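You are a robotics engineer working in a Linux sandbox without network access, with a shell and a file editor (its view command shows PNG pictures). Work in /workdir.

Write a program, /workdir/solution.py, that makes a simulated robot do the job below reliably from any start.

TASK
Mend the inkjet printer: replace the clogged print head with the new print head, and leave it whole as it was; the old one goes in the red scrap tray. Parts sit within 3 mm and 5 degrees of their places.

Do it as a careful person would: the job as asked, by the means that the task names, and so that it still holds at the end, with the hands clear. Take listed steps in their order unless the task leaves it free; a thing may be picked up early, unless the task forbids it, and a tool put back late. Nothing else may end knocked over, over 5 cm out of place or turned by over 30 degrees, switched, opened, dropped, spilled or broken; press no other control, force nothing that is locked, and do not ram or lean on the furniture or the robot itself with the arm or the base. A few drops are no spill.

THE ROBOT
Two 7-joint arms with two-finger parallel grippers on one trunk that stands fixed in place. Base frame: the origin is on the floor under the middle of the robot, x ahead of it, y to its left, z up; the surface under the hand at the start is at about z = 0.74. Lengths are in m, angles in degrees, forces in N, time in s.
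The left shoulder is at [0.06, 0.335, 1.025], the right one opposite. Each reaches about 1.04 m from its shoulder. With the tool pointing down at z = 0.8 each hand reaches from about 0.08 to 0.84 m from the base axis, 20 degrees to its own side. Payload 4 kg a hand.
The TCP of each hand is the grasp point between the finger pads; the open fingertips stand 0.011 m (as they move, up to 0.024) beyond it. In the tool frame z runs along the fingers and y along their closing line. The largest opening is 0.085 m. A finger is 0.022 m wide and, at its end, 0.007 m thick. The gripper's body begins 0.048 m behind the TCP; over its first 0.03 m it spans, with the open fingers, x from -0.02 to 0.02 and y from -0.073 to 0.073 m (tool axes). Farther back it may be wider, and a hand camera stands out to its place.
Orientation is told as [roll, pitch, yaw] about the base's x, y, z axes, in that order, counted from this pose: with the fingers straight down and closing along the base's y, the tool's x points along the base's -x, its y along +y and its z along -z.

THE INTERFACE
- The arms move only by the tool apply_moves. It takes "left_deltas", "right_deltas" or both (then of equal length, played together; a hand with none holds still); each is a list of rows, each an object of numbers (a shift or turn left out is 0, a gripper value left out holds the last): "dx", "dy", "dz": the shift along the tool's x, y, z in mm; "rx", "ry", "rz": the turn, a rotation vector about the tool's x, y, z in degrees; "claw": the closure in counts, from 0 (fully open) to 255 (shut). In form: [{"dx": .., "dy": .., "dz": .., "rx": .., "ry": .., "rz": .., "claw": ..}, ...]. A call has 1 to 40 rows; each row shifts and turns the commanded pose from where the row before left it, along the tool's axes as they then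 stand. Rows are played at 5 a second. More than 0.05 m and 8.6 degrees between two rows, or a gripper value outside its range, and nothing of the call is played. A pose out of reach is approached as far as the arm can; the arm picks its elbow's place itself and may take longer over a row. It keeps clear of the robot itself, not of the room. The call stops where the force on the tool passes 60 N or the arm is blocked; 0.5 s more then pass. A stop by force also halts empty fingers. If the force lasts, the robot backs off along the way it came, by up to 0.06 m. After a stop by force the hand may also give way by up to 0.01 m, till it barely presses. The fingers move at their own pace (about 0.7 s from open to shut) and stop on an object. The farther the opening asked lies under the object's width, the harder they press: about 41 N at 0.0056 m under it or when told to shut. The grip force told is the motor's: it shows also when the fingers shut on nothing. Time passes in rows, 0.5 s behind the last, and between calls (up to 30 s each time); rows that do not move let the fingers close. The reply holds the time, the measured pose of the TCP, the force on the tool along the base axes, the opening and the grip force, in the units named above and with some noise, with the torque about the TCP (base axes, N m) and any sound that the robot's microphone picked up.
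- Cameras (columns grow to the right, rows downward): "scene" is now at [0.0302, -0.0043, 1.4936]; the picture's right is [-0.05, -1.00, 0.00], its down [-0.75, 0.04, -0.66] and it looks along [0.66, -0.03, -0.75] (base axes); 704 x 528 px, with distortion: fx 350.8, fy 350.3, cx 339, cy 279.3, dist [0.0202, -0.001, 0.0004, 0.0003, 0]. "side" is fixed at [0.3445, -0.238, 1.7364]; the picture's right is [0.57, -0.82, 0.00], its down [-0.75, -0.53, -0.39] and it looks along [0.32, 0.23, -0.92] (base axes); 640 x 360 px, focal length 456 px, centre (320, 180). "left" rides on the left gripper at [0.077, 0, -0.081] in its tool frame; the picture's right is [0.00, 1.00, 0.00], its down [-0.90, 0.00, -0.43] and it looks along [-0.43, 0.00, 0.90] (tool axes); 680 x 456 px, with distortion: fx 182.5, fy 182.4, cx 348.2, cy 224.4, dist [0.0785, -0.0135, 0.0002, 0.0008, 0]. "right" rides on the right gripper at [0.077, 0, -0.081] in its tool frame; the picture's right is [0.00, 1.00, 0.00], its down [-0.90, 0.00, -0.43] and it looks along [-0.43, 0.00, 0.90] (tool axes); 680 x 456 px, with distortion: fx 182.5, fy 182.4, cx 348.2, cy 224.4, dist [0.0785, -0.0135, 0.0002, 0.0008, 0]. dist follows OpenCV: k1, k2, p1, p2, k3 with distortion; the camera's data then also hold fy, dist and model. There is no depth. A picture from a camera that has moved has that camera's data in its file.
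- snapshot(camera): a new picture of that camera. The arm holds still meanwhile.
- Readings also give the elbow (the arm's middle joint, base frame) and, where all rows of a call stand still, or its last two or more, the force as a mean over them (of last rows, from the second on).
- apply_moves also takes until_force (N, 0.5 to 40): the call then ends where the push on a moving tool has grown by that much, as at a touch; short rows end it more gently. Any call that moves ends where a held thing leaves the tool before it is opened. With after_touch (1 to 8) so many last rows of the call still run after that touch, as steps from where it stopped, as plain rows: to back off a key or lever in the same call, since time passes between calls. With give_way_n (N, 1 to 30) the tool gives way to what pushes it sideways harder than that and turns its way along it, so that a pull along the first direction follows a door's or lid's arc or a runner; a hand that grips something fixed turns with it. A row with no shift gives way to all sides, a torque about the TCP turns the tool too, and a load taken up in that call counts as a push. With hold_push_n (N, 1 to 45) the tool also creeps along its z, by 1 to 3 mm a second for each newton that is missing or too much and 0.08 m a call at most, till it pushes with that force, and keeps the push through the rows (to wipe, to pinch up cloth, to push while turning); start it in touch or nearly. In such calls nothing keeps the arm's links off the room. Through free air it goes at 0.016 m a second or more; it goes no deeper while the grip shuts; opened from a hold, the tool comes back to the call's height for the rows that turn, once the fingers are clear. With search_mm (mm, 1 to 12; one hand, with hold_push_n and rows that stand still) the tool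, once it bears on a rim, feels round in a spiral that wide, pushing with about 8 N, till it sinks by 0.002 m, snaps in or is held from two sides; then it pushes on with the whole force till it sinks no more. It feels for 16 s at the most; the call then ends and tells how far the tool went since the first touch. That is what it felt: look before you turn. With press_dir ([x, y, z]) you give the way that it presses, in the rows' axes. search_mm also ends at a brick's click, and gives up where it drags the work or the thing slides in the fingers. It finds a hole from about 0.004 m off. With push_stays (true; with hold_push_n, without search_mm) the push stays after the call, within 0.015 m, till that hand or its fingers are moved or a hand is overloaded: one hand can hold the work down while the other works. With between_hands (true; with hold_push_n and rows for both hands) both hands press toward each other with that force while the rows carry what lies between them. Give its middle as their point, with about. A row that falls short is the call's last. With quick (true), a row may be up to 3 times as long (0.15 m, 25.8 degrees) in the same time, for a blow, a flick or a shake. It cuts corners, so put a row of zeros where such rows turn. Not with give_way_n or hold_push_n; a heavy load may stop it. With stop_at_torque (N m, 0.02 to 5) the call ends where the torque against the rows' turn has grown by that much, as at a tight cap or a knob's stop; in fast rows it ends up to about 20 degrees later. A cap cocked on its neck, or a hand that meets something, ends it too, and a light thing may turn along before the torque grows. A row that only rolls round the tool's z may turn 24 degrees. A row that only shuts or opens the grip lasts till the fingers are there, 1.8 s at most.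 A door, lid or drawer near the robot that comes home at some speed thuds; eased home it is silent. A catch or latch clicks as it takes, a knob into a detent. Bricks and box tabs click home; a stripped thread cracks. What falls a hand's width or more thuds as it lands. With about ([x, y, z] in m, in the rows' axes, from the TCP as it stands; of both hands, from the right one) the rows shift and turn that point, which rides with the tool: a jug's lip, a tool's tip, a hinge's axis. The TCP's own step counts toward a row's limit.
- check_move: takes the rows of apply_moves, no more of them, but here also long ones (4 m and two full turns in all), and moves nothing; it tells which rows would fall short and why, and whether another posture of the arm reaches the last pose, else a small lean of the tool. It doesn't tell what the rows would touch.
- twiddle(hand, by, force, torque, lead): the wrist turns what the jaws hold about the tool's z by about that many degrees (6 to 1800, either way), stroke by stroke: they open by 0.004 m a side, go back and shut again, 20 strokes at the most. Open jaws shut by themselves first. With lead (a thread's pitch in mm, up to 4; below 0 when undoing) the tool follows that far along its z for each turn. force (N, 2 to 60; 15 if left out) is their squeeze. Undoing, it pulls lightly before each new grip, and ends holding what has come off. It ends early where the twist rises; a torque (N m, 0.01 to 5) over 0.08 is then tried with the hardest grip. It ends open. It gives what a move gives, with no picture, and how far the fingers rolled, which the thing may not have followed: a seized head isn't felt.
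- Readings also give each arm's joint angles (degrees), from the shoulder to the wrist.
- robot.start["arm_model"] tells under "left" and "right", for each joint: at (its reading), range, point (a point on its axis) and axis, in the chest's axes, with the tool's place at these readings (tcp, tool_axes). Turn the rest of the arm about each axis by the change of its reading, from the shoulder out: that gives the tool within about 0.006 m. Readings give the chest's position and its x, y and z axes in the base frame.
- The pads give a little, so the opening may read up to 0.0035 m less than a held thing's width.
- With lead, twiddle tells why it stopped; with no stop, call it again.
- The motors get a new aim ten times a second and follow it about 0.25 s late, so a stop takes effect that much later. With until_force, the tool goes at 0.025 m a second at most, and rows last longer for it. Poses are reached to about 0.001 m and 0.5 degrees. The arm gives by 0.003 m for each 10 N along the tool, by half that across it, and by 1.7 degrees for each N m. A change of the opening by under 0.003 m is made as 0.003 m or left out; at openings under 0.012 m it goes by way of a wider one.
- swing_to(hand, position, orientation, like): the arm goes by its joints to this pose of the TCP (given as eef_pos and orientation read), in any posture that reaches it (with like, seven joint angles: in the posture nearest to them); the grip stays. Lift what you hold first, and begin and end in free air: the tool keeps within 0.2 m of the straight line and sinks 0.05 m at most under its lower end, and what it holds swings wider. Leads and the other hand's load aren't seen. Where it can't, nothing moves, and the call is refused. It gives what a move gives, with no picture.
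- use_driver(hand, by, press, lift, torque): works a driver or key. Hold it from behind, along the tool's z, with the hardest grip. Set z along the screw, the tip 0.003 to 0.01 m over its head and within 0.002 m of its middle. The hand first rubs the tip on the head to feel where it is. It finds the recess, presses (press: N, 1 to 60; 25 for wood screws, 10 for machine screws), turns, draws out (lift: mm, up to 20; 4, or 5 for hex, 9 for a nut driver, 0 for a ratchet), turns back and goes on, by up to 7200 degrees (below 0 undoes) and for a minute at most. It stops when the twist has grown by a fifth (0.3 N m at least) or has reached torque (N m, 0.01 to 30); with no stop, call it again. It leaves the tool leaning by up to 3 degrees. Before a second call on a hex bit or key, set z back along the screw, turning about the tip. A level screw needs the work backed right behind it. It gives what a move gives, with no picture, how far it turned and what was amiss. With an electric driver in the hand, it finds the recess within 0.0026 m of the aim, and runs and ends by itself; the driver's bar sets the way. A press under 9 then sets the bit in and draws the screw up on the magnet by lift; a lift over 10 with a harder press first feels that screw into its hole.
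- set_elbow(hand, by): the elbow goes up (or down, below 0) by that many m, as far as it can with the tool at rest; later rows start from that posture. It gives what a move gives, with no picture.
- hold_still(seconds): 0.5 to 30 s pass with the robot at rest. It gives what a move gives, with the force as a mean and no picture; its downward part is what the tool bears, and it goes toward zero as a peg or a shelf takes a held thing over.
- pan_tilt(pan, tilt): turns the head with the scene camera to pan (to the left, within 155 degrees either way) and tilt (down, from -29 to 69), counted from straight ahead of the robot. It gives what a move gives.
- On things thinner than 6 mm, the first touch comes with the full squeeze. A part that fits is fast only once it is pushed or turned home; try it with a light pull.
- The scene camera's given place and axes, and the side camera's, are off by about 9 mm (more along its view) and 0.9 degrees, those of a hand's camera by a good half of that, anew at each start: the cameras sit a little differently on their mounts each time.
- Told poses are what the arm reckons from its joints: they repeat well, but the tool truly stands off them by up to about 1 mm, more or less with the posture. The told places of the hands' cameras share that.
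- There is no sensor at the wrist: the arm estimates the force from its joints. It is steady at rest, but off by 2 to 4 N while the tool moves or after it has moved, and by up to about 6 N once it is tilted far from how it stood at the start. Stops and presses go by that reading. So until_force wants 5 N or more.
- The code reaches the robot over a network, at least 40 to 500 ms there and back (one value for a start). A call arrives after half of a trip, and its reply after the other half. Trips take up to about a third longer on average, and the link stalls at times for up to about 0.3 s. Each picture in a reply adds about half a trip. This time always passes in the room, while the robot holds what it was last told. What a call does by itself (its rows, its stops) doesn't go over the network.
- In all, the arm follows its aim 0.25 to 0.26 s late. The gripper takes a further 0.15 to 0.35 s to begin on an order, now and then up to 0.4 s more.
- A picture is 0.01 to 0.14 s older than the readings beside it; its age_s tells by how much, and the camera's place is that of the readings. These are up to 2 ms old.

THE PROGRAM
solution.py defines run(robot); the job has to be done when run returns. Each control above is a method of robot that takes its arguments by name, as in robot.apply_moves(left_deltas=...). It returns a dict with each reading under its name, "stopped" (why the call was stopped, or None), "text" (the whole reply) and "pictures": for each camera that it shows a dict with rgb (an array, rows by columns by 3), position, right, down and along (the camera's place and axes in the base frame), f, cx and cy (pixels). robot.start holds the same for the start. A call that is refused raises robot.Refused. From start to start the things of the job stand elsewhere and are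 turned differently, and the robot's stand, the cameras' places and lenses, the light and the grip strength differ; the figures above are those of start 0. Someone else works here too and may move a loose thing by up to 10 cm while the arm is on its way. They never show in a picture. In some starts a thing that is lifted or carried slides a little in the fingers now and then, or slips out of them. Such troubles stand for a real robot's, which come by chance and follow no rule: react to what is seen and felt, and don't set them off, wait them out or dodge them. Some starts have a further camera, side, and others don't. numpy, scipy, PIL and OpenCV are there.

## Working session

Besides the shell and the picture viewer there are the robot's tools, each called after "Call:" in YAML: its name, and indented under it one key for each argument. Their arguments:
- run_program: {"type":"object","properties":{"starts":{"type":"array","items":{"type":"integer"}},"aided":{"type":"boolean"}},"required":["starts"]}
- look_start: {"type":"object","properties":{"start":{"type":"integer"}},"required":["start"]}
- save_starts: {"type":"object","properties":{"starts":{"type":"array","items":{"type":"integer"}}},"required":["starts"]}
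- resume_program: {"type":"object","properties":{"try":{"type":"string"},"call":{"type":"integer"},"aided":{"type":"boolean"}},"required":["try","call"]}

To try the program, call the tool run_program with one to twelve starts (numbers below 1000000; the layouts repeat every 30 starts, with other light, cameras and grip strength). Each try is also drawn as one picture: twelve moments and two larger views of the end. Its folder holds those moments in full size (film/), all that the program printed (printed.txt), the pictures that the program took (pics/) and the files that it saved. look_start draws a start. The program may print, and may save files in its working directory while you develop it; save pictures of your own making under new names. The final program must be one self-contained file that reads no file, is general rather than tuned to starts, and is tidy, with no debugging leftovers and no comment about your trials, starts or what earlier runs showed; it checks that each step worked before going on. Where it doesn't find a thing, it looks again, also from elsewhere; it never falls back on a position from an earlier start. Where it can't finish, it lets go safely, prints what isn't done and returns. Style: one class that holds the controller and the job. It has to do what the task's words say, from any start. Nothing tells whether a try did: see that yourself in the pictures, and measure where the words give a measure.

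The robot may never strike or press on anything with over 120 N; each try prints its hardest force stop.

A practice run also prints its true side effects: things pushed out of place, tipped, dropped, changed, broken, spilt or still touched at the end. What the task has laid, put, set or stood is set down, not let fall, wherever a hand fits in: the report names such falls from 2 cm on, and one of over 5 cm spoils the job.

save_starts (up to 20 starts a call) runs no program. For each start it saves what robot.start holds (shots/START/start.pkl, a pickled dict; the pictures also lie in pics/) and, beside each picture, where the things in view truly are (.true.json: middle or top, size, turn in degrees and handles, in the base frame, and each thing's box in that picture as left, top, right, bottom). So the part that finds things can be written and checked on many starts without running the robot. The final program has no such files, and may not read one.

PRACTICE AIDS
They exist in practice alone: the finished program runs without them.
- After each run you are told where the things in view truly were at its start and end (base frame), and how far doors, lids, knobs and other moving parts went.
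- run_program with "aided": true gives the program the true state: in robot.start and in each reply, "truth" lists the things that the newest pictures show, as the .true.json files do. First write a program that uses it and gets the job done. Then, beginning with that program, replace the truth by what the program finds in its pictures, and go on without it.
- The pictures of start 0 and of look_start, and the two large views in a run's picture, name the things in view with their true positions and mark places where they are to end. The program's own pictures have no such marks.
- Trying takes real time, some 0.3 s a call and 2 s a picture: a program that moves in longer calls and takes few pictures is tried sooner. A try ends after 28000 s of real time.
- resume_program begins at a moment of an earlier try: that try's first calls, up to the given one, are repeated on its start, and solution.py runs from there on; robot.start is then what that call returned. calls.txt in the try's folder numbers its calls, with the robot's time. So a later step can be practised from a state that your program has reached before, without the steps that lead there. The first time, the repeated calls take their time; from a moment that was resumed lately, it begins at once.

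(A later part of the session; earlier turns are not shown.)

```bash
cd /workdir; sed -n 330,800p src/f_job.py
```

```text
        for middle in self.hideouts(name, np.append(last[:2], map_at(self.heights(name), last) + 0.02)):
            self.places.pop(name, None)
            best = likeliest(self.inspect(name, middle))
            if best and best.merit > 1.6 and (not best.sure or np.linalg.norm(best.pose[:2, 3] - middle[:2]) > 0.06):
                best = likeliest([again for again in self.inspect(name, best.pose[:3, 3]) if again.sure] or [best])
            if best and best.sure:
                self.places[name], self.lost = best.pose, None
                self.vouched = name if before is not None and gap(before, best.pose)[0] < 0.008 else None
                self.clutter[(np.linalg.norm((map_points() - best.pose[:3, 3]) * LEVEL, axis=-1) < 0.1) & ~self.bulk] = TABLE_Z
                return
        raise Impasse(f"the {name} is not to be found")

    def see_grip(self, view):
        """The pose of the held part in the tool's frame, as the hand's camera has it; None if it is unclear."""
        shape, tool, others = SHAPES[self.held.name], self.tool(self.held.hand), self.things()
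        known = tool @ self.held.grip
        poses = [known, *shortlist(self.weighed([view]), shape, tool @ SLIDES @ self.held.grip, 3)]
        best = max((refine([view], shape, pose, others, SLIDE, tool) for pose in poses),
                   key=lambda sighting: sighting.edges + sighting.colours - 8 * gap(known, sighting.pose)[0])
        return inverse(tool) @ best.pose if best.edges > 0.5 and best.colours > 0.4 else None

    def track_grip(self, view):
        """Follows a slide of the held part by how its look has changed."""
        held, seen = self.held, self.see_grip(view)
        if seen is not None and np.greater(gap(held.seen, seen), (2 * MM, 3)).any():
            held.grip, held.seen = seen @ inverse(held.seen) @ held.grip, seen

    # ------------------------------------------------------------ choosing

    def cost(self, hand, poses):
        """The effort of tool poses, more near those that have failed."""
        costs = effort(hand, poses)
        for pose in (pose for owner, pose in self.shunned if owner == hand):
            alike = np.einsum("...ij,ij", poses[..., :3, :3], pose[:3, :3]) > 2.96
            costs = costs + 4 * (alike & (np.linalg.norm(poses[..., :2, 3] - pose[:2, 3], axis=-1) < 0.06))
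        return costs

    def destinations(self, name, goal):
        """Poses in which a part may be set down and their costs; on the table, upright and handy is best."""
        shape, heights = SHAPES[name], self.heights(name)
        turns = with_yaws(shape.rests)
        turns[:, 2, 3] = -underside(shape, turns)
        wish = place(self.places["printer"], np.array([STAGING[name]]))[0]
        spots = wish * LEVEL + grid(*[np.arange(-0.18, 0.19, 0.03)] * 2, [TABLE_Z])
        spots = spots[map_at(widened(heights + self.bulk, 0.06), spots) < TABLE_Z + 0.005]
        spots = spots[np.argsort(np.linalg.norm(spots - wish, axis=1))[:14]]
        poses = shifted(turns, spots[:, None])
        upright = poses[:, ::len(shape.rests)]
        finisher = "left" if goal == "tray" else "right"
        handy = np.min([effort(finisher, upright @ grasp.pose) for grasp in grasps_of(name) if grasp.seating], 0)
        costs = (7 + np.minimum(handy, 6).repeat(len(shape.rests), 1) + 10 * np.linalg.norm(spots - wish, axis=1)[:, None]
                 + tilt_of(turns) / 8 + 3 * np.maximum(turns[:, 0, 2], 0))
        poses, costs = poses.reshape(-1, 4, 4), costs.ravel()
        if goal == "tray":
            poses = np.concatenate([poses, self.places["tray"] @ shifted(turns, 0.004 * UP)])
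            costs = np.append(costs, tilt_of(turns) / 90)
        return SimpleNamespace(poses=poses, costs=costs, spots=len(spots) * len(turns), heights=widened(heights, CELL))

    def best_put(self, name, goal, hand, grip, width, choices):
        """Where a part held in this way is best set down: cost, pose and what takes it (None for the table)."""
        puts = [(np.inf, None, None)]
        if goal == "printer" and hand == "right" and fit_to_seat(name, grip):
            puts.append((self.cost(hand, self.seat(name) @ inverse(grip)), self.seat(name), "printer"))
        tools = choices.poses @ inverse(grip)
        costs = choices.costs + self.cost(hand, tools)
        for batch in np.argsort(costs)[:48].reshape(-1, 8):
            batch = batch[clear_of(choices.heights, tools[batch], width, 0.012)]
            if len(batch):
                puts.append((costs[batch[0]], choices.poses[batch[0]], "tray" if batch[0] >= choices.spots else None))
                break
        return min(puts, key=lambda put: put[0])

    def best_pick(self, name, goal):
        """The hand, the grasp and the fingers' gape that serve best to take a part on toward its goal."""
        pose, grasps = self.places[name], grasps_of(name)
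        if name in self.seated():
            return "right", next(g for g in grasps if g.seating and g.pose[1, 0] < 0), 0.018  # camera away from the brace
        choices, tools = self.destinations(name, goal), pose @ np.array([grasp.pose for grasp in grasps])
        picks = []
        for hand in SHOULDERS:
            costs = self.cost(hand, tools)
            for k in np.flatnonzero(costs < np.inf):
                gape = next((g for g in (0.02, 0.014, 0.009) if clear_of(choices.heights, tools[k:k + 1], grasps[k].width, g)[0]), None)
                if gape:
                    put = self.best_put(name, goal, hand, inverse(grasps[k].pose), grasps[k].width, choices)
                    picks.append((costs[k] + grasps[k].cost - 200 * gape + put[0], hand, grasps[k], gape))
        best = min(picks, key=lambda pick: pick[0], default=[np.inf])
        return best[1:] if best[0] < np.inf else None

    def best_rake(self, name):
        """The hand, its pose on a part's top and the stroke that take the part toward more room."""
        shape, pose, heights = SHAPES[name], self.places[name], self.heights(name)
        skin, ways = place(pose, shape.skin), 0.035 * yawed(np.arange(0, 360, 15))[:, :3, 0]
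        room = cv2.distanceTransform(np.uint8(heights < skin[:, 2].min() + 0.008), cv2.DIST_L2, 3)
        way = ways[np.sqrt(map_at(room, skin + 0.6 * ways[:, None])).mean(1).argmax()]
        turns = grid(np.arange(0, 360, 30), *[np.arange(-30, 31, 15)] * 2, [0])
        poses = tool_pose(pose[:3, 3] - 0.35 * way, turns[:, 0], turns[:, 1:]) @ TIPS
        poses[:, 2, 3] += rise_needed(relief([(shape, pose)]), poses, gripper_points(0))
        clear = clear_of(heights, poses, 0, 0) & clear_of(heights, shifted(poses, way), 0, 0)
        costs = {hand: np.where(clear, self.cost(hand, poses), np.inf) for hand in SHOULDERS}
        hand = min(costs, key=lambda hand: costs[hand].min())
        if costs[hand].min() == np.inf:
            raise Impasse(f"the {name} lies where it cannot be taken")
        return hand, poses[costs[hand].argmin()], way

    # ------------------------------------------------------------ taking and putting

    def rake(self, name):
        """Draws a part out of a tight spot, with the shut fingertips pressed on its top."""
        hand, start, way = self.best_rake(name)
        self.make_way_for(hand)
        self.set_opening(hand, 0)
        self.travel(hand, start @ STANDOFF)
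        self.lost = name, self.places[name][:3, 3]
        if self.feel(hand, start @ rigid((0, 0, 0.01))) < 0.02:
            tool = self.tool(hand)
            self.bear_down(hand, STILL + rows_along(steps_through(hand, [tool, shifted(tool, way)], 0.003)), 10)
        self.glide(hand, self.tool(hand) @ STANDOFF)

    def pick(self, name, goal):
        choice = self.best_pick(name, goal)
        if not choice:
            self.rake(name)
            raise Setback(f"the {name} lay too tight for the fingers")
        hand, grasp, gape = choice
        self.make_way_for(hand)
        self.set_opening(hand, grasp.width + gape)
        self.travel(hand, self.places[name] @ grasp.pose @ STANDOFF)
        self.confirm(name, [self.look(hand)])
        target = self.places[name] @ grasp.pose
        self.settle(hand, target @ STANDOFF)
        self.vouched, seated = None, name in self.seated()
        if self.feel(hand, target @ rigid((0, 0, -0.003)), 7) < 0.006:
            self.settle(hand, target)
            resting = self.force(hand)
            self.set_opening(hand, 0)
            if abs(self.width(hand) - grasp.width) < 0.004:
                grip = inverse(self.tool(hand)) @ self.places.pop(name)
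                self.held = SimpleNamespace(name=name, hand=hand, grip=grip, seen=grip, width=grasp.width, gape=gape)
                self.take_hold(seated, resting)
                return
        self.shunned.append((hand, target))
        self.lost = name, self.places[name][:3, 3]
        self.let_go(hand, grasp.width + gape)
        raise Setback(f"the fingers missed the {name}")

    def take_hold(self, seated, resting):
        """Notes how the part just gripped looks in the hand, and pulls it free if it sits in the printer."""
        held = self.held
        seen = self.see_grip(self.look(held.hand))
        if seen is not None:
            held.seen = seen
            if not seated and np.greater(gap(held.grip, seen), (0.005, 6)).any():
                held.grip = seen
        if seated and not self.pull_free(resting):
            self.places[held.name] = self.seat(held.name)
            self.let_go(held.hand, held.width + held.gape)
            self.readings = self.robot.set_elbow(hand="right", by=-0.1)
            raise Setback(f"the {held.name} did not come off")

    def pull_free(self, resting):
        """Holds the printer down with the left hand while the right one pulls its part up."""
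        brace = self.places["printer"] @ BRACE
        self.set_opening("left", 0)
        self.travel("left", shifted(brace, 0.015 * UP) @ STANDOFF @ STANDOFF)
        self.settle("left", shifted(brace, 0.015 * UP))
        free = False
        if 0.005 < self.feel("left", shifted(brace, -0.012 * UP)) < 0.02:
            self.bear_down("left", STILL * 3, 18, push_stays=True)
            free = self.strain(3 * MM, resting, "pop")
        self.glide("left", shifted(brace, 0.015 * UP) @ STANDOFF @ STANDOFF, 0.02)
        self.park("left")
        return free

    def strain(self, step, resting, sound):
        """Pulls or pushes the held part in small upright steps till it gives, then takes the load off."""
        start, ordered, self.sounds = self.tool("right")[:3, 3], np.zeros(3), ""
        for _ in range(16):
            load = self.force("right") - resting
            gave = sound in self.sounds or self.tool("right")[2, 3] - start[2] > 0.008
            if gave or abs(load[2]) > 51:
                break
            ease = np.clip(0.15 * load[:2], -1, 1) * MM + (0.07 * step, 0) if step > 0 else (0, 0)
            ordered += (*ease, step)
            self.shift("right", (*ease, step))
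        self.shift("right", self.tool("right")[:3, 3] - start - ordered)
        return gave

    def put(self, goal):
        held = self.held
        hand, name = held.hand, held.name
        cost, pose, taker = self.best_put(name, goal, hand, held.grip, held.width, self.destinations(name, goal))
        if cost == np.inf:
            raise Impasse(f"there is nowhere to put the {name}")
        hover = pose @ inverse(held.grip)
        rise = rise_needed(self.ceiling(hand), hover[None], self.bulk_of(hand))[0]
        self.travel(hand, shifted(hover, rise * UP))
        view = self.look(hand)
        self.track_grip(view)
        if taker:
            before = self.places[taker]
            self.confirm(taker, [view])
            pose = self.places[taker] @ inverse(before) @ pose
        target = pose @ inverse(held.grip)
        if gap(hover, target)[0] > 0.02 or taker == "printer" and not fit_to_seat(name, held.grip):
            raise Setback(f"the {name} has slid in the fingers")
        if taker == "printer":
            latched = self.insert(target, rise)
        else:
            latched = False
            self.set_down(target, rise)
        self.places[name] = pose
        self.let_go(hand, held.width + 0.016)
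        self.shunned.clear()
        if latched:
            self.latched.add(name)
        self.confirm(name, [self.look(hand)])

    def set_down(self, target, rise):
        hand = self.held.hand
        self.glide(hand, shifted(target, rise * UP))
        if self.feel(hand, shifted(target, -0.015 * UP)) > 0.03:
            self.shunned.append((hand, target))
            self.glide(hand, shifted(self.tool(hand), 0.01 * UP))
            raise Setback(f"something lies where the {self.held.name} was to go")

    def insert(self, target, rise):
        """Lowers the held part into its seat, a little to the side if it meets a rim, and presses it till it snaps in."""
        for nudge in NUDGES:
            self.settle("right", shifted(target, nudge + rise * UP))
            resting, self.sounds = self.force("right"), ""
            short = self.feel("right", shifted(target, nudge - 0.015 * UP), 7)
            if short < 0.024:
                if "snap" in self.sounds or self.strain(-3 * MM, resting, "snap"):
                    return True
                break
            rise = short - 0.01
            self.glide("right", shifted(target, nudge + rise * UP))
        self.shunned += [("right", target)]
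        raise Setback(f"the {self.held.name} did not go into its seat")

    def bring(self, name, goal):
        """Takes a part to the table, the tray or the printer, by as many grasps as it needs."""
        for _ in range(40):
            try:
                if self.lost:
                    self.hunt()
                elif self.held:
                    self.put(goal)
                elif self.has_arrived(name, goal):
                    return
                else:
                    self.pick(name, goal)
            except Setback as setback:
                print(f"Trying again: {setback}.")
        raise Impasse(f"the {name} could not be brought to the {goal}")

    # ------------------------------------------------------------ the printer as a whole

    def drag(self, target, lift):
        """Takes the right hand to a pose although what it grips holds it back, then takes the load off."""
        path = steps_through("right", [self.tool("right"), shifted(self.tool("right"), lift), shifted(target, lift)], 0.008)
        if not self.play("right", rows_along(path) + STILL):
            lag = np.clip((target - self.tool("right"))[:3, 3], -0.025, 0.025) * LEVEL
            if not self.shift("right", lag):
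                self.shift("right", (self.tool("right") - target)[:3, 3] * LEVEL - lag - lift)

    def slide_printer(self, goal):
        """Slides the printer to a pose by its front ledge, gripped in line with its middle."""
        for _ in range(3):
            printer = self.places["printer"]
            way = (inverse(printer) @ goal)[:2, 3]
            if np.less(gap(printer, goal), (0.012, 3)).all():
                return True
            ledge = tool_pose((-0.092, np.clip(-0.116 * way[1] / (way[0] or MM), -0.105, 0.105), 0.09), 90)
            self.make_way_for("right")
            self.set_opening("right", 0.045)
            self.travel("right", printer @ ledge @ STANDOFF)
            if self.feel("right", printer @ ledge, 7) < 0.006:
                self.set_opening("right", 0)
                if abs(self.width("right") - 0.02) < 0.005:
                    self.drag(goal @ ledge, 0.005 * UP * (way[0] > 0))  # pushing would press it on the table
                    self.move_printer(rigid((self.tool("right") - printer @ ledge)[:3, 3] * LEVEL))
            self.let_go("right", 0.045)
            self.measure_printer(TRUED_MOUNT)
        return gap(self.places["printer"], goal)[0] < 0.03

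    def work_place(self):
        """Where the printer is near enough for the right arm to pull its parts off."""
        outward = self.home[:3, 3] - SHOULDERS["right"]
        slant = np.radians(np.clip(1.6 * azimuth_of(outward), -42, 42))
        poses = shifted(self.home, np.multiply.outer(np.arange(0, -0.25, -0.005), (np.cos(slant), np.sin(slant), 0)))
        reach = np.linalg.norm(poses[:, :2, 3] + 0.01 - SHOULDERS["right"][:2], axis=1)
        return poses[abs(reach - STRONG_REACH).argmin()] if reach[0] > STRONG_REACH else self.home

    def rest_place(self):
        """The printer's first place, or the nearest to it where it does not run into the tray."""
        steps = grid(*[np.arange(-0.03, 0.031, 0.005)] * 2, [0])
        poses, shape = shifted(self.home, steps), SHAPES["printer"]
        heights = widened(relief([(SHAPES["tray"], self.places["tray"])]), 0.008)
        covered = (map_at(heights, place(poses, shape.outline)) > TABLE_Z + MM).sum(1)
        return poses[(covered + 100 * np.linalg.norm(steps, axis=1)).argmin()]

    # ------------------------------------------------------------ the steps

    def prepare(self):
        """Finds the things, and draws the printer within the arm's strong reach."""
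        for hand in PARKED:
            with contextlib.suppress(self.robot.Refused):
                self.swing_home(hand)
        self.places["printer"] = self.spot_printer()
        self.places.update({name: self.seat(name) for name in ("old head", "black cartridge", "colour cartridge")})
        self.measure_printer(RAW_MOUNT)
        self.home = self.places["printer"]
        self.survey()
        self.true_left_camera()
        self.slide_printer(self.work_place())
        self.survey()

    def review(self):
        """Makes sure that the old head still lies in the tray."""
        with contextlib.suppress(Setback):
            views = self.look_around(self.places["tray"][:3, 3])
            for name in ("tray", "old head") if views else ():
                self.confirm(name, views)
        self.bring("old head", "tray")

    def tidy_up(self):
        """Sets down what is still held, slides the printer back and takes the hands away."""
        for _ in range(3):
            try:
                if self.held:
                    held = self.held
                    self.feel(held.hand, shifted(self.tool(held.hand), -0.2 * UP))
                    self.let_go(held.hand, held.width + held.gape)
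                if "tray" in self.places and not self.slide_printer(self.rest_place()):
                    print("Not done: the printer is not back in its place.")
                self.park("left", "right")
                return
            except Exception as reason:
                print(f"Tidying up was held up: {reason}.")
        print("Not done: tidying up.")

    def mend(self):
        steps = [("colour cartridge", "table"), ("black cartridge", "table"), ("old head", "tray"),
                 ("new head", "printer"), ("black cartridge", "printer"), ("colour cartridge", "printer")]
        try:
            self.prepare()
            while steps:
                self.bring(*steps[0])
                steps.pop(0)
            self.review()
            print("The new head and both cartridges are seated, and the old head lies in the tray.")
        except Exception as reason:
            left = ", ".join(f"{name} to the {goal}" for name, goal in steps) or "the last check of the tray"
            print(f"Stopping: {reason}. Not done: {left}.")
        self.tidy_up()


def run(robot):
    PrinterRepair(robot).mend()
```

```bash
cd /workdir; cat dev/t25.py; cat dev/build.sh; cat src/b_models.py
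```

```text
"""geometric simulation of the pick / put / rake logic"""
from replay import *
G=module(); g=types.SimpleNamespace(**G); rng=np.random.default_rng(int(sys.argv[2]))
def setup(i):
    job=g.PrinterRepair(types.SimpleNamespace(start={})); H=np.array([(.616,.666)[i%2],-.24+.05*(i//2%5),.74]); job.places['printer']=job.home=g.rigid(H)
    job.places['tray']=g.rigid(H+(-.046,.295,0)); job.places['new head']=g.rigid(H+(rng.uniform(.08,.14),rng.uniform(.24,.36),.0245),(0,0,rng.uniform(0,360)))
    for n in('old head','black cartridge','colour cartridge'): job.places[n]=job.seat(n)
    X=g.map_points(); job.bulk=X[...,0]<job.home[0,3]-0.40
    job.move_printer(job.work_place()@g.inverse(job.home)); return job
def bring(job,n,goal):
    log=[]
    for k in range(12):
        if job.has_arrived(n,goal): return log
        c=job.best_pick(n,goal)
        if not c:
            try: h,s,w=job.best_rake(n)
            except g.Impasse: return log+['IMPASSE']
            job.places[n]=g.shifted(job.places[n],0.5*w); log.append('rake'); continue
        h,gr,gape=c; job.places.pop(n); cost,pose,taker=job.best_put(n,goal,h,g.inverse(gr.pose),gr.width,job.destinations(n,goal))
        job.places[n]=pose; log.append(h[0]+(taker or 'table')[:2]+'%.0f'%g.tilt_of(pose))
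        if taker=='printer': job.latched.add(n)
    return log+['LOOP']
STEPS=[("colour cartridge","table"),("black cartridge","table"),("old head","tray"),("new head","printer"),("black cartridge","printer"),("colour cartridge","printer")]
if sys.argv[1]=='nominal':
    for i in range(int(sys.argv[2]),40,2):
        job=setup(i); print(i,job.places['new head'][:2,3].round(2),[bring(job,*s) for s in STEPS],flush=True)
else:
    t0=time.time()
    while time.time()-t0<float(sys.argv[3]):
        i=rng.integers(30); job=setup(i); k=rng.integers(6); P=job.places['printer']
        for j,(n,goal) in enumerate(STEPS[:k]):
            if goal=='table': job.places[n]=P@g.rigid(np.add(g.STAGING[n],(0,0,0.0255)))
            elif goal=='tray': job.places[n]=job.places['tray']@g.rigid((0,0,0.0285))
            else: job.places[n]=job.seat(n); job.latched.add(n)
        n,goal=STEPS[k]; sh=g.SHAPES[n]; job.places.pop(n); H=job.heights()
        for rep in range(4):
            while True:
                T=g.yawed(rng.uniform(0,360) if rng.random()<.6 else 90*rng.integers(4)+rng.normal()*4)@sh.rests[rng.integers(len(sh.rests))]
                loc=(rng.uniform(-.08,.04),rng.uniform(-.16,.16),0) if sys.argv[1]=='bay' else (rng.uniform(-.27,.25),rng.uniform(-.3,.45),0)
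                T[:3,3]=g.place(P,np.array([loc]))[0]; hs=g.map_at(H,g.place(T,np.vstack([sh.skin,sh.corners])))
                if np.ptp(hs)<.002 and hs.max()<.8 and (sys.argv[1]=='bay' or hs.max()<.75) and T[0,3]>job.home[0,3]-.37 and (loc[0]<-.1 or loc[1]>.19 or sys.argv[1]=='bay' or loc[0]<0): break
            T[2,3]=hs.max()-g.underside(sh,T); job.places[n]=T; job.latched.discard(n)
            r=bring(job,n,goal); print(i,n,goal,np.round(loc[:2],3),'top',T[:3,2].round(1),len(r),r,flush=True)
#!/bin/bash
cd /workdir; cat src/*.py > solution.py
for f in "$@"; do cat dev/$f.py >> solution.py; done
python3 -c "import ast;ast.parse(open('solution.py').read())" && wc -l solution.py


# ---------------------------------------------------------------- the things
# Each part's frame lies in the middle of its bounds, turned as it sits in the printer:
# x to the back, y to the left. The printer's frame lies on the table under the head's seat.

def head_model(stains=(), smears=()):
    return model(
        [(-31.7, 31.5, -26.2, 26.2, -24.5, -11, DARK), (-31.7, -22.6, -26.2, 26.2, -11, 5, DARK),
         (-31.7, -24.1, -14.6, 14.6, 5, 24.5, BLUE)],
        marks=[(-31.7, -31.7, -11, 11, -22, -10, ORANGE), *smears],
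        dots=[*stains, (-10, -11, -11, 5, CYAN), (5, -11, -11, 5, MAGENTA), (20, -11, -11, 5, YELLOW),
              (5, 16, -11, 2.8, GREY)])


def cartridge_model(half, body, stripes):
    marks = [(-19, 25, 1 - half, half - 1, 26, 26, WHITE)]
    for low, high, paint in stripes:
        marks += [(-26.3, 4.1, low, high, 26, 26, paint), (-26.3, -26.3, low, high, 1, 26, paint)]
    return model([(-26.3, 26.3, -half, half, -25.5, 26, body)], marks)


SHAPES = {
    "printer": model(
        [(-100, 148, -189, 189, 0, 48, WHITE), (-100, -81, -160, 160, 48, 82, WHITE),
         (-97, 58, 160, 186, 48, 108, WHITE), (-97, 58, -186, -160, 48, 108, WHITE),
         (58, 145, -186, 186, 48, 120, WHITE), (52, 58, -160, 160, 48, 107, DARK), (71.5, 137, -111, 91, 120, 123, SLATE),
         (-81, 52, -160, 160, 48, 49, DARK), (-44, 44, -32, 32, 49, 70, DARK),
         (-44, 44, 27, 32, 70, 100, DARK), (-44, 44, -32, -27, 70, 100, DARK),
         (-44, -33, -27, 27, 70, 100, DARK), (33, 44, -27, 27, 70, 100, DARK)],
        marks=[(76, 111, 99, 168, 120, 120, NOTE), (-100, -100, -112, 112, 8, 26, DARK)],
        dots=[(x, 172.5, 108, 5.7, SLATE) for x in (-59.7, -37.1, -14.5)], pitch=4, rounded=10),
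    "tray": model(
        [(-64, 64, -64, 64, 0, 4, RED), (-64, 64, 61, 64, 4, 29, RED), (-64, 64, -64, -61, 4, 29, RED),
         (61, 64, -61, 61, 4, 29, RED), (-64, -61, -61, 61, 4, 29, RED)], pitch=4, rounded=2),
    "colour cartridge": cartridge_model(15.1, GREY, [(-12.6, -4.2, YELLOW), (-4.2, 4.2, MAGENTA), (4.2, 12.6, CYAN)]),
    "black cartridge": cartridge_model(10.1, DARK, [(-7.2, 7.2, DARK)]),
    "new head": head_model(),
    "old head": head_model([(-8, 0, -11, 10.5, STAIN), (14, -7, -11, 12, STAIN), (12, 13, -11, 8, STAIN)],
                           [(-31.7, -24.1, -8, 13, 24.5, 24.5, STAIN), (-31.7, -31.7, -8, 13, 10, 24.5, STAIN)]),
}
SEATS = {"colour cartridge": rigid((5 * MM, -11 * MM, 110 * MM)), "black cartridge": rigid((5 * MM, 16 * MM, 110 * MM)),
         "new head": rigid((0, 0, 95 * MM)), "old head": rigid((0, 0, 95 * MM))}


def tip_length(width):
    """How far the fingertips stand beyond the grasp point."""
    return np.interp(width, (0, 0.03, 0.053, 0.07, 0.085), (0.024, 0.023, 0.0205, 0.0165, 0.011))


def gripper_shape(width):
    """Fingers, knuckles, body, wrist and camera in the tool's frame."""
    pad, tip = width / 2 / MM, tip_length(width) / MM
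    rows = [(-38, 38, -42, 42, -125, -78), (-47, 47, -47, 47, -350, -125), (-60, -38, -20, 20, -125, -75),
            (55, 102, -20, 20, -125, -70), (40, 85, -48, 48, -175, -125)]
    for side in (-1, 1):
        rows += [(-11, 11, side * pad, side * (pad + 7), tip - 8, tip),
                 (-11, 11, side * pad, side * (pad + 14), tip - 38, tip - 8),
                 (-19, 19, side * max(pad - 3, 0), side * (pad + 26), -48, tip - 38),
                 (-14, 14, side * (pad + 26), side * (48 + pad / 2), -48, tip - 56),
                 (-20, 20, 0, side * (63 + pad / 4), -95, -48)]
    return blocks([row + (DARK,) for row in rows])
```

```bash
cd /workdir; dev/build.sh; cat dev/replay.py | head -40; cd dev; (timeout 200 python3 t25.py table 1 120 > /tmp/t1.txt &); timeout 200 python3 t25.py bay 2 120 > /tmp/b1.txt; sleep 5; wc -l /tmp/t1.txt /tmp/b1.txt; grep -c LOOP /tmp/t1.txt /tmp/b1.txt; grep -c IMPASSE /tmp/t1.txt /tmp/b1.txt; grep -h -E "LOOP|IMPASSE" /tmp/t1.txt /tmp/b1.txt | cut -c1-160 | head -40
```

```text
1436 solution.py
"""offline replay of confirm / align on recorded pictures"""
from h import *
import re,types
def module(folder='src'):
    G={}; exec(''.join(open(f).read() for f in sorted(glob.glob(f'/workdir/{folder}/*.py'))),G); return G
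def log_of(d):
    f=d+'/log.txt'
    return open(f if os.path.exists(f) else d+'/printed.txt').read().split('\n')
def restore(G,d,tag):
    p=load(f'{d}/{tag}'); job=G['PrinterRepair'](types.SimpleNamespace(start=p['rep'])); vars(job).update(p['state'])
    if os.path.exists(d+'/clutter.npz'):
        c=np.load(d+'/clutter.npz'); job.clutter,job.bulk=c['clutter'],c['bulk']
    return job,p,view_of(G,p,job.mounts[p['hand']])
def confirms(pat='01[2-9]*'):
    for d in sorted(glob.glob('/workdir/runs/'+pat)):
        tag=None
        for l in log_of(d):
            m=re.match(r'    look (\S+)',l)
            if m: tag=m[1]
            m=re.match(r'  confirm (.*)',l)
            if m: yield d,tag,m[1]
def measures(pat='01[2-9]*'):
    for d in sorted(glob.glob('/workdir/runs/'+pat)):
        tags=[]
        for l in log_of(d):
            m=re.match(r'    look (\S+)',l)
            if m: tags.append(m[1])
            if l.startswith('  measured'): yield d,tags[-3:]
   68 /tmp/t1.txt
   60 /tmp/b1.txt
  128 total
/tmp/t1.txt:9
/tmp/b1.txt:11
/tmp/t1.txt:0
/tmp/b1.txt:0
10 black cartridge printer [0.15 0.29] top [ 0. -1.  0.] 13 ['lta90', 'rta90', 'rta90', 'rta90', 'rta90', 'rta90', 'rta90', 'rta90', 'rta90', 'rta90', 'rta90', 
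8 black cartridge printer [0.16 0.31] top [0.9 0.5 0. ] 13 ['lta90', 'lta90', 'lta90', 'lta90', 'lta90', 'lta90', 'lta90', 'lta90', 'lta90', 'lta90', 'lta90', '
8 black cartridge printer [-0.164 -0.035] top [ 0. -1.  0.] 13 ['rta90', 'lta90', 'rta90', 'rta90', 'rta90', 'rta90', 'rta90', 'rta90', 'rta90', 'rta90', 'rta90
1 black cartridge printer [-0.121  0.41 ] top [1.  0.1 0. ] 13 ['rta90', 'rta90', 'rta90', 'rta90', 'rta90', 'rta90', 'rta90', 'rta90', 'rta90', 'rta90', 'rta90
1 black cartridge printer [-0.25  -0.231] top [-0.7  0.8  0. ] 13 ['rta90', 'rta90', 'rta90', 'rta90', 'rta90', 'rta90', 'rta90', 'rta90', 'rta90', 'rta90', 'rt
24 black cartridge table [-0.053  0.231] top [-0.9  0.4  0. ] 13 ['lta90', 'rta90', 'rta90', 'rta90', 'rta90', 'rta90', 'rta90', 'rta90', 'rta90', 'rta90', 'rta
24 black cartridge table [-0.134 -0.006] top [-0.1  1.   0. ] 13 ['lta90', 'rta90', 'rta90', 'rta90', 'rta90', 'rta90', 'rta90', 'rta90', 'rta90', 'rta90', 'rta
4 colour cartridge table [-0.212  0.027] top [1. 0. 0.] 13 ['rta90', 'rta90', 'rta90', 'rta90', 'rta90', 'rta90', 'rta90', 'rta90', 'rta90', 'rta90', 'rta90', '
13 black cartridge printer [-0.049  0.239] top [-1.  0.  0.] 13 ['lta90', 'rta90', 'rta90', 'rta90', 'rta90', 'rta90', 'rta90', 'rta90', 'rta90', 'rta90', 'rta9
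25 black cartridge table [-0.006  0.105] top [ 1. -0.  0.] 13 ['rake', 'rta90', 'rta90', 'rta90', 'rta90', 'rta90', 'rta90', 'rta90', 'rta90', 'rta90', 'rta90',
16 colour cartridge printer [-0.036  0.05 ] top [ 0.  0. -1.] 13 ['rta90', 'rta90', 'rta90', 'rta90', 'rta90', 'rta90', 'rta90', 'rta90', 'rta90', 'rta90', 'rta
22 black cartridge table [-0.052 -0.107] top [ 1.  -0.1  0. ] 13 ['rake', 'rake', 'rta90', 'rta90', 'rta90', 'rta90', 'rta90', 'rta90', 'rta90', 'rta90', 'rta90
22 black cartridge table [0.018 0.134] top [ 0. -1.  0.] 13 ['rake', 'rake', 'rake', 'rta90', 'rta90', 'rta90', 'rta90', 'rta90', 'rta90', 'rta90', 'rta90', 'rt
11 colour cartridge printer [-0.025 -0.07 ] top [-1.  -0.2  0. ] 13 ['rta90', 'rta90', 'rta90', 'rta90', 'rta90', 'rta90', 'rta90', 'rta90', 'rta90', 'rta90', '
19 colour cartridge printer [-0.012 -0.097] top [0. 1. 0.] 13 ['rta90', 'rta90', 'rta90', 'rta90', 'rta90', 'rta90', 'rta90', 'rta90', 'rta90', 'rta90', 'rta90'
19 colour cartridge printer [-0.005 -0.078] top [-0. -1.  0.] 13 ['rta90', 'rta90', 'rta90', 'rta90', 'rta90', 'rta90', 'rta90', 'rta90', 'rta90', 'rta90', 'rta
23 colour cartridge printer [-0.053 -0.112] top [ 0. -1.  0.] 13 ['rta90', 'rta90', 'rta90', 'rta90', 'rta90', 'rta90', 'rta90', 'rta90', 'rta90', 'rta90', 'rta
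4 black cartridge printer [-0.026  0.097] top [-0.5 -0.9  0. ] 13 ['rta90', 'rta90', 'rta90', 'rta90', 'rta90', 'rta90', 'rta90', 'rta90', 'rta90', 'rta90', 'rt
29 black cartridge printer [-0.021  0.12 ] top [1. 0. 0.] 13 ['rta90', 'lta90', 'lta90', 'lta90', 'lta90', 'lta90', 'lta90', 'lta90', 'lta90', 'lta90', 'lta90',
29 black cartridge printer [-0.034  0.073] top [ 0.8 -0.6  0. ] 13 ['lta90', 'lta90', 'lta90', 'lta90', 'lta90', 'lta90', 'lta90', 'lta90', 'lta90', 'lta90', 'l
```

```bash
cd /workdir; cat src/c_views.py src/d_search.py
```

```text
# ---------------------------------------------------------------- pictures

def make_view(picture, correction, blockers):
    """An undistorted picture whose colours are scaled so that the table has its usual blue."""
    lens = np.array([[picture["f"], 0, picture["cx"]], [0, picture.get("fy", picture["f"]), picture["cy"]], [0, 0, 1]])
    distortion = np.array(picture.get("dist", np.zeros(5)), float)
    image = cv2.undistort(np.float32(picture["rgb"]) + 1, lens, distortion)
    valid = cv2.undistort(np.ones(image.shape[:2], np.float32), lens, distortion) > 0.999
    told = rigid(picture["position"])
    told[:3, :3] = Rotation.from_matrix(np.transpose([picture[key] for key in ("right", "down", "along")])).as_matrix()
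    pixels = image[valid][::7]
    red, green, blue = pixels.T
    bluish = pixels[(blue > 1.2 * red) & (green > 1.08 * red) & (blue > 1.04 * green) & (green > 0.8 * np.median(green))]
    table = np.median(bluish, 0) if len(bluish) > 100 else COLOURS[TABLE] * 160
    image *= np.float32(COLOURS[TABLE] / table)
    valid = cv2.erode(np.uint8(valid), np.ones((7, 7)), borderValue=0)
    return SimpleNamespace(image=image, valid=valid, lens=lens, pose=told @ correction, blockers=blockers)


def project(view, points):
    """Pixels of base-frame points; points behind the camera fall outside the picture."""
    local = (points - view.pose[:3, 3]) @ view.pose[:3, :3]
    return local[..., :2] / np.maximum(local[..., 2:], 1e-4) * np.diag(view.lens)[:2] + view.lens[:2, 2]


def rays_through(view, pixels):
    flat = (pixels - view.lens[:2, 2]) / np.diag(view.lens)[:2]
    return unit(np.column_stack([flat, np.ones(len(flat))])) @ view.pose[:3, :3].T


def look_up(image, pixels):
    """Values at the nearest pixels; those outside get the border's."""
    nearest = np.clip(pixels + 0.5, 0, (image.shape[1] - 1, image.shape[0] - 1)).astype(int)
    return image[nearest[..., 1], nearest[..., 0]]


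def unblocked(view, pixels, distances):
    """Which pixels are inside the picture and not hidden by a gripper."""
    reach = cast(view.blockers, view.pose[:3, 3], rays_through(view, pixels), table=False)[0]
    return (look_up(view.valid, pixels) > 0) & (reach > distances)


# ---------------------------------------------------------------- fitting shapes to edges

SHADINGS = np.array([0.6, 1, 1.7])  # how much more light one side of an edge may get than the other


def match_edges(view, shape, pose, things, span):
    """Pairs the visible points of a shape's outline with the picture's edges, up to span pixels away."""
    eye = view.pose[:3, 3]
    points, tangents = place(pose, shape.outline), shape.tangents @ pose[:3, :3].T
    distances, pixels = np.linalg.norm(points - eye, axis=1), project(view, points)
    along = project(view, points + MM * tangents) - pixels
    across = unit(along)[:, ::-1] * (1, -1)
    facing = np.einsum("nfk,nk->nf", shape.faces @ pose[:3, :3].T, unit(eye - points)).max(1)
    keep = np.flatnonzero((facing > 0.1) & unblocked(view, pixels, distances))
    keep = keep[cast(things, eye, unit(points[keep] - eye))[0] > distances[keep] - 2 * MM]
    paints = np.stack([cast(things, eye, rays_through(view, pixels[keep] + side * across[keep]))[1]
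                       for side in (-3, -0.6, 0.6, 3)], 1)
    steps, plain = np.diff(COLOURS[paints], axis=1), paints[:, 1] == paints[:, 2]
    steps[plain] = abs(steps[plain]) + [[0], [0.05], [0]]
    strongest = np.einsum("nkc,nc->nk", steps, steps[:, 1]).argmax(1) == 1
    sharp = (shape.roundness[keep] == 0) & (shape.faces[keep, 0] != shape.faces[keep, 1]).any(1)
    usable = strongest & (sharp | ~plain)
    keep, steps, plain, paints = keep[usable], steps[usable, 1], plain[usable], paints[usable]
    offsets = np.arange(-span - 1, span + 1.1, 0.5)
    lines = np.float32(pixels[keep, None] + offsets[:, None] * across[keep, None])
    profile = cv2.remap(view.image, lines, None, cv2.INTER_LINEAR) if len(keep) else np.zeros((0, len(offsets), 3))
    lit = unit(COLOURS[paints[:, 2]] * SHADINGS[:, None, None] - COLOURS[paints[:, 1]])
    rise = np.einsum("nkc,snc->snk", profile[:, 2:] - profile[:, :-2], lit).max(0)
    peaks = (rise[:, 1:-1] >= rise[:, :-2]) & (rise[:, 1:-1] > rise[:, 2:])
    full = 0.15 * np.linalg.norm(steps, axis=1, keepdims=True) * (0.4 + profile.mean((1, 2))[:, None]) + 0.03
    strength = np.clip(rise[:, 1:-1] / full, 0, 1.5) * peaks
    best, rows = (strength / (1 + (offsets[2:-2] / span) ** 2)).argmax(1), np.arange(len(keep))
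    before, peak, after = (rise[rows, best + k] for k in range(3))
    found = offsets[best + 2] + np.clip(0.25 * (after - before) / (2 * peak - before - after + 1e-9), -0.25, 0.25)
    return SimpleNamespace(
        points=points[keep], across=across[keep], targets=pixels[keep] + found[:, None] * across[keep], offsets=found,
        strength=np.minimum(strength[rows, best], 1), length=np.linalg.norm(along[keep], axis=1) * (1 - 0.5 * plain),
        noise=np.hypot(0.5 + 0.2 * plain, shape.roundness[keep] * view.lens[0, 0] / distances[keep]))


def unpack(states, slack, pivot, mount_slack):
    """The motions of a group and of a camera's mount, from states that count in slacks.

    A slack says how far off each may be: three shifts in mm and three turns in degrees."""
    moves = np.split(states * np.r_[slack, mount_slack] * np.tile([MM, MM, MM, 1, 1, 1], 2), 4, axis=-1)
    return pivot @ rigid(*moves[:2]) @ inverse(pivot), rigid(*moves[2:])


def fit(views, group, others, slack, pivot, mount_slack=(0,) * 6, state=np.zeros(12), spans=(5, 3, 2, 2)):
    """Moves a rigid group of (shape, pose) pairs about a pivot, and the camera on its mount, till the edges agree.

    Returns the group's motion, the mount's and the share of the edges found."""
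    def arrange(state):
        motion, mount = unpack(state, slack, pivot, mount_slack)
        return motion, mount, [SimpleNamespace(**{**vars(view), "pose": view.pose @ mount}) for view in views]

    def misses(state):
        trial, _, seen = arrange(state)
        return np.concatenate([((project(seen[k], place(trial @ inverse(motion), m.points)) - m.targets) * m.across).sum(1)
                               for k, m in matches])

    for span in spans:
        motion, _, seen = arrange(state)
        moved = [(shape, motion @ pose) for shape, pose in group]
        matches = [(k, match_edges(view, *thing, moved + others, span)) for k, view in enumerate(seen) for thing in moved]
        strength, noise, length = (np.concatenate([vars(m)[key] for _, m in matches]) for key in ("strength", "noise", "length"))
        error = misses(state)
        slopes = np.stack([misses(state + step) - error for step in 0.01 * np.eye(12)], 1) / 0.01
        change = np.zeros(12)
        for width in (0.6 * span, 0.4 * span, 0.3 * span):
            weight = 0.2 * (strength / noise) ** 2 / (1 + ((error + slopes @ change) / np.maximum(width, noise)) ** 2) ** 2
            change = -np.linalg.solve(slopes.T * weight @ slopes + np.eye(12), slopes.T * weight @ error + state)
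        state = state + change
    agree = np.minimum(2 * strength, 1) * np.exp(-0.5 * ((error + slopes @ change) / (1.5 * noise)) ** 2)
    return *arrange(state)[:2], (agree * length).sum() / (length.sum() + 3)


# ---------------------------------------------------------------- maps of the table top

CELL = 2 * MM
MAP_CORNER = np.array([0.0, -0.9])
MAP_SHAPE = (900, 600)


def map_points(step=1):
    """The points of the table that the cells of a map stand for."""
    rows, columns = np.mgrid[:MAP_SHAPE[0]:step, :MAP_SHAPE[1]:step] + (step - 1) / 2
    return np.dstack([np.dstack([columns, rows]) * CELL + MAP_CORNER, np.full(rows.shape, TABLE_Z)])


def map_at(chart, points):
    return look_up(chart, (points[..., :2] - MAP_CORNER) / CELL)


def disc(radius):
    return cv2.getStructuringElement(cv2.MORPH_ELLIPSE, (2 * round(radius) + 1,) * 2)


def relief(things):
    """A map of the heights of things, as seen from straight above."""
    heights, points = np.full(MAP_SHAPE, TABLE_Z, np.float32), map_points()
    for shape, pose in things:
        corners, sky = place(pose, shape.corners)[:, :2], pose[:3, 3] + 100 * UP
        near = within((corners.min(0), corners.max(0)), points[..., :2], CELL)
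        rays = unit(points[near] - sky)
        heights[near] = np.maximum(heights[near], sky[2] + rays[:, 2] * cast([(shape, pose)], sky, rays)[0])
    return heights


def rise_needed(heights, poses, points):
    """How far each pose has to go up to bring its points clear of a map of heights."""
    rises = []
    for chunk in np.array_split(poses, len(poses) * len(points) // 200000 + 1):
        placed = place(chunk, points)
        rises.append((map_at(heights, placed) - placed[..., 2]).max(1))
    return np.concatenate(rises)


def chart_clutter(view, things):
    """Maps what is neither table nor a known thing: its greatest possible height, and where it is bulky."""
    paints = predict(view, things)[1]
    bare = cv2.medianBlur(np.uint8(likelihoods(view.image)[..., TABLE] > -2), 3) > 0
    known = cv2.dilate(np.uint8(paints != TABLE), disc(4)) > 0
    points = map_points(2)
    foreign = cv2.morphologyEx(np.uint8(look_up(~bare & ~known, project(view, points))), cv2.MORPH_OPEN, disc(1))
    bulk = cv2.morphologyEx(foreign, cv2.MORPH_OPEN, disc(14))
    column, height = foreign > 0, np.zeros(foreign.shape, np.float32)
    for level in np.arange(0.01, 0.3, 0.01):
        height[column] = level
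        column &= ~look_up(bare, project(view, points + level * UP))
    beyond_front_edge = np.cumsum(foreign == 0, 1) > 20
    height = np.minimum(height, 6 * CELL * cv2.distanceTransform(foreign, cv2.DIST_L2, 3)) * beyond_front_edge
    return [chart.repeat(2, 0).repeat(2, 1) for chart in (TABLE_Z + height, cv2.dilate(bulk, disc(2)) > 0)]


# ---------------------------------------------------------------- searching by colour

QUARTER_TURNS = rigid(turn=[turn for turn in Rotation.create_group("O").as_rotvec(degrees=True) if turn.any()])
ALL_TURNS = rigid(turn=Rotation.random(3000, 0).as_rotvec(degrees=True))


def likelihoods(colours):
    """For each colour and paint, the log likelihood against the best fitting paint: from -4 to 0."""
    bright, usual = colours.mean(-1, keepdims=True) + 1e-3, COLOURS.mean(1)
    hue, hues = colours / bright, COLOURS / usual[:, None]
    hue_miss = (hue ** 2).sum(-1, keepdims=True) - 2 * hue @ hues.T + (hues ** 2).sum(1)
    brighter = np.log(bright / usual) / PAINTS[:, 3]
    variance = PAINTS[:, 4] ** 2 + (0.012 / bright) ** 2
    likely = -0.5 * (np.maximum(brighter, -brighter / 1.6) ** 2 + hue_miss / variance) - np.log(PAINTS[:, 3] * variance)
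    return np.maximum(likely - np.maximum(likely.max(-1, keepdims=True), 1), -4)


def predict(view, things):
    """The distance and the paint that each pixel should show."""
    height, width = view.valid.shape
    rays = rays_through(view, grid(np.arange(0, height, 2), np.arange(0, width, 2))[:, ::-1] + 0.5)
    return [layer.reshape(-1, (width + 1) // 2).repeat(2, 0).repeat(2, 1)[:height, :width]
            for layer in cast(things, view.pose[:3, 3], rays)]


def weigh(view, things, bulk):
    """Gives the view its evidence of something besides the known things: odds for each paint, and edges by direction."""
    smooth = cv2.GaussianBlur(view.image, (3, 3), 0.6)
    likely = likelihoods(smooth)
    view.depth, paints = predict(view, things + view.blockers)
    expected = np.max([np.where(cv2.dilate(np.uint8(paints == k), disc(2)), likely[..., k], -3) for k in range(len(PAINTS))], 0)
    rays = rays_through(view, grid(*map(np.arange, paints.shape))[:, ::-1]).reshape(*paints.shape, 3)
    unknown = (paints == TABLE) & map_at(bulk, view.pose[:3, 3] + rays * view.depth[..., None])
    view.odds = (likely - np.where(unknown, 0, expected)[..., None]).astype(np.float32)
    view.depth[view.valid == 0] = 0
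    jumps = cv2.morphologyEx(np.float32(paints + np.log(view.depth + MM)), cv2.MORPH_GRADIENT, disc(2)) > 0.08
    grey = np.log(smooth.mean(2) + 0.1)
    slope = (cv2.Sobel(grey, cv2.CV_32F, 1, 0) + 1j * cv2.Sobel(grey, cv2.CV_32F, 0, 1)) * ~(jumps | unknown)
    turned = slope[..., None] * np.exp(-1j * np.pi / 8 * np.arange(8))
    edges = cv2.dilate(np.float32(np.clip(2.5 * (abs(turned.real) - 2 * abs(turned.imag)) - 0.3, 0, 1)), disc(1))
    view.edges = cv2.GaussianBlur(edges, (0, 0), 1.2) - cv2.blur(edges, (25, 25))


def glimpse(view, points):
    """The flat index of each point's pixel, and whether the point lies before the known things."""
    index = look_up(np.arange(view.depth.size).reshape(view.depth.shape), project(view, points))
    rays = points - view.pose[:3, 3]
    return index, np.einsum("...c,...c", rays, rays) < (view.depth.ravel()[index] + 5 * MM) ** 2


def evidence(views, shape, poses, count):
    """How well each pose explains weighed views, from so many points of the shape's skin and of its outline."""
    scores = []
    for chunk in np.array_split(poses, len(poses) * count // 50000 + 1):
        skin, outline, score = place(chunk, shape.skin[:count]), place(chunk, shape.outline[:count]), 0
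        nudged = place(chunk, shape.outline[:count] + MM * shape.tangents[:count])
        for view in views:
            eyes = unit(np.einsum("nij,ni->nj", chunk[:, :3, :3], view.pose[:3, 3] - chunk[:, :3, 3]))
            index, seen = glimpse(view, skin)
            odds = view.odds.ravel()[index * len(PAINTS) + shape.skin_paints[:count]]
            score = score + (np.maximum(eyes @ shape.normals[:count].T, 0) * seen * odds).mean(1)
            index, seen = glimpse(view, outline)
            along = project(view, nudged) - project(view, outline)
            direction = np.int64(np.arctan2(along[..., 1], along[..., 0]) * 8 / np.pi + 12.5) % 8
            facing = np.maximum(eyes @ shape.faces[:count, 0].T, eyes @ shape.faces[:count, 1].T) > 0.05
            score = score + (facing * seen * view.edges.ravel()[index * 8 + direction]).mean(1)
        scores.append(score / len(views))
    return np.concatenate(scores)


def shortlist(views, shape, poses, keep):
    """The few distinct poses with the most evidence."""
    for count, share in ((25, 20000), (90, 1500), (500, 500)):
        poses = poses[np.argsort(-evidence(views, shape, poses, count))[:share]]
    kept = []
    while len(poses) and len(kept) < keep:
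        kept.append(poses[0])
        far = np.linalg.norm(poses[:, :3, 3] - poses[0, :3, 3], axis=1) > 0.012
        poses = poses[far | (np.linalg.norm(turn_of(inverse(poses[0]) @ poses), axis=1) > 25)]
    return kept


def rough_state(views, group, slack, pivot, mount_slack):
    """A state to start a fit from, found by sampling ever closer round the guesses with the most evidence."""
    random, mean, covariance = np.random.default_rng(0), np.zeros(12), 2 * np.eye(12)
    for _ in range(12):
        states = random.multivariate_normal(mean, covariance, 500)
        motions, mounts = unpack(states, slack, pivot, mount_slack)
        scores = -0.003 * (states ** 2).sum(1)
        for view, (shape, pose) in itertools.product(views, group):
            count = min(len(shape.skin) // 8, 500)
            poses = view.pose @ inverse(view.pose @ mounts) @ motions @ pose
            scores += evidence([view], shape, poses, count) * count / 500
        best = states[np.argsort(-scores)[:60]]
        mean, covariance = best.mean(0), 0.7 * np.cov(best.T) + 0.3 * covariance
    return mean


def resting_poses(views, shape, turns, places, heights):
    """The turns at the places where the views show most of the shape's paints, each let down on the heights."""
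    ball = shape.skin[:100] * np.linspace(0.3, 0.9, 100)[:, None]
    middles = rigid(np.column_stack([places, np.zeros(len(places))]))
    middles[:, 2, 3] = rise_needed(heights, middles, ball)
    promise = 0
    for view in views:
        index, seen = glimpse(view, place(middles, ball))
        promise += (view.odds[..., np.unique(shape.skin_paints)].max(2).clip(0).ravel()[index] * seen).mean(1)
    places = places[np.argsort(-promise)[:200000 // len(turns)]]
    poses = np.repeat(turns, len(places), 0)
    poses[:, :2, 3] = np.tile(places, (len(turns), 1))
    poses[:, 2, 3] = rise_needed(heights, poses, 0.9 * np.vstack([shape.corners, shape.skin[:60]]))
    poses[:, 2, 3] -= 0.1 * underside(shape, poses)
    return poses


def colour_agreement(views, thing, others):
    """Compares a thing's visible skin with the pictures.

    Returns the share that has its own paint, rare paints counting more, and how much of each face's
    pattern is amiss, whatever the light on that face."""
    (shape, pose), fits, paints, amiss = thing, [[0.0]], [[TABLE]], 0
    points, normals = place(pose, shape.skin[:700]), shape.normals[:700]
    for view in views:
        eye = view.pose[:3, 3]
        pixels, distances = project(view, points), np.linalg.norm(points - eye, axis=1)
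        seen = unblocked(view, pixels, distances) & (cast([thing] + others, eye, unit(points - eye))[0] > distances - MM)
        seen &= (normals @ pose[:3, :3].T * unit(eye - points)).sum(1) > 0.2
        paint, colours, faces = shape.skin_paints[:700][seen], look_up(view.image, pixels[seen]), normals[seen] @ (1, 2, 3)
        paints.append(paint)
        fits.append(np.minimum((likelihoods(colours)[np.arange(len(paint)), paint] + 4) / 3, 1))
        light = np.log((colours + 0.05) / (COLOURS[paint] + 0.05))
        for face in np.unique(faces):
            stray = abs(light[faces == face] - np.median(light[faces == face], 0)).max(1)
            amiss += np.clip(3 * (stray - 0.35), 0, 1).sum() / len(points)
    fits, paints = np.concatenate(fits), np.concatenate(paints)
    return np.average(fits, weights=np.bincount(paints)[paints] ** -0.5), amiss


def refine(views, shape, pose, others, slack, axes=np.eye(4)):
    """A sighting of one shape: its pose fitted to the edges, and how far edges and colours bear it out."""
    pivot = shifted(axes, pose[:3, 3] - axes[:3, 3])
    motion, _, edges = fit(views, [(shape, pose)], others, slack, pivot)
    colours, amiss = colour_agreement(views, (shape, motion @ pose), others)
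    odds = evidence(views, shape, (motion @ pose)[None], 600)[0]
    return SimpleNamespace(pose=motion @ pose, edges=edges, colours=colours, odds=odds, amiss=amiss,
                           merit=edges + colours + 2 * odds, sure=edges > 0.52 and colours > 0.4 and odds > 0.15)


def best_sighting(views, shape, poses, others, slack):
    return max((refine(views, shape, pose, others, slack) for pose in poses), key=lambda sighting: sighting.merit)


def likeliest(sightings):
    return max(sightings, key=lambda sighting: (sighting.sure, sighting.merit), default=None)


def best_way_round(views, shape, sighting, turns, others, slack):
    """The sighting, or a clearly better one that fills about the same room but lies another way up or round."""
    twins = sighting.pose @ QUARTER_TURNS
    twins = twins[(abs(twins[:, None, 2, :3] - turns[None, :, 2, :3]).max(2) < 0.25).any(1)]
    twins[:, 2, 3] += underside(shape, sighting.pose) - underside(shape, twins)
    rivals = [refine(views, shape, twin, others, slack) for twin in shortlist(views, shape, twins, 7)]
    return max([sighting] + [rival for rival in rivals if rival.merit > sighting.merit - 0.7],
               key=lambda rival: rival.merit - 25 * rival.amiss + 0.25 * (rival is sighting))


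def recognise(views, shape, turns, places, heights, others, slack):
    """The best sighting of a shape that lies in one of the turns near one of the places."""
    poses = shortlist(views, shape, resting_poses(views, shape, turns, places, heights), 8)
    return best_way_round(views, shape, best_sighting(views, shape, poses, others, slack), turns, others, slack)
```

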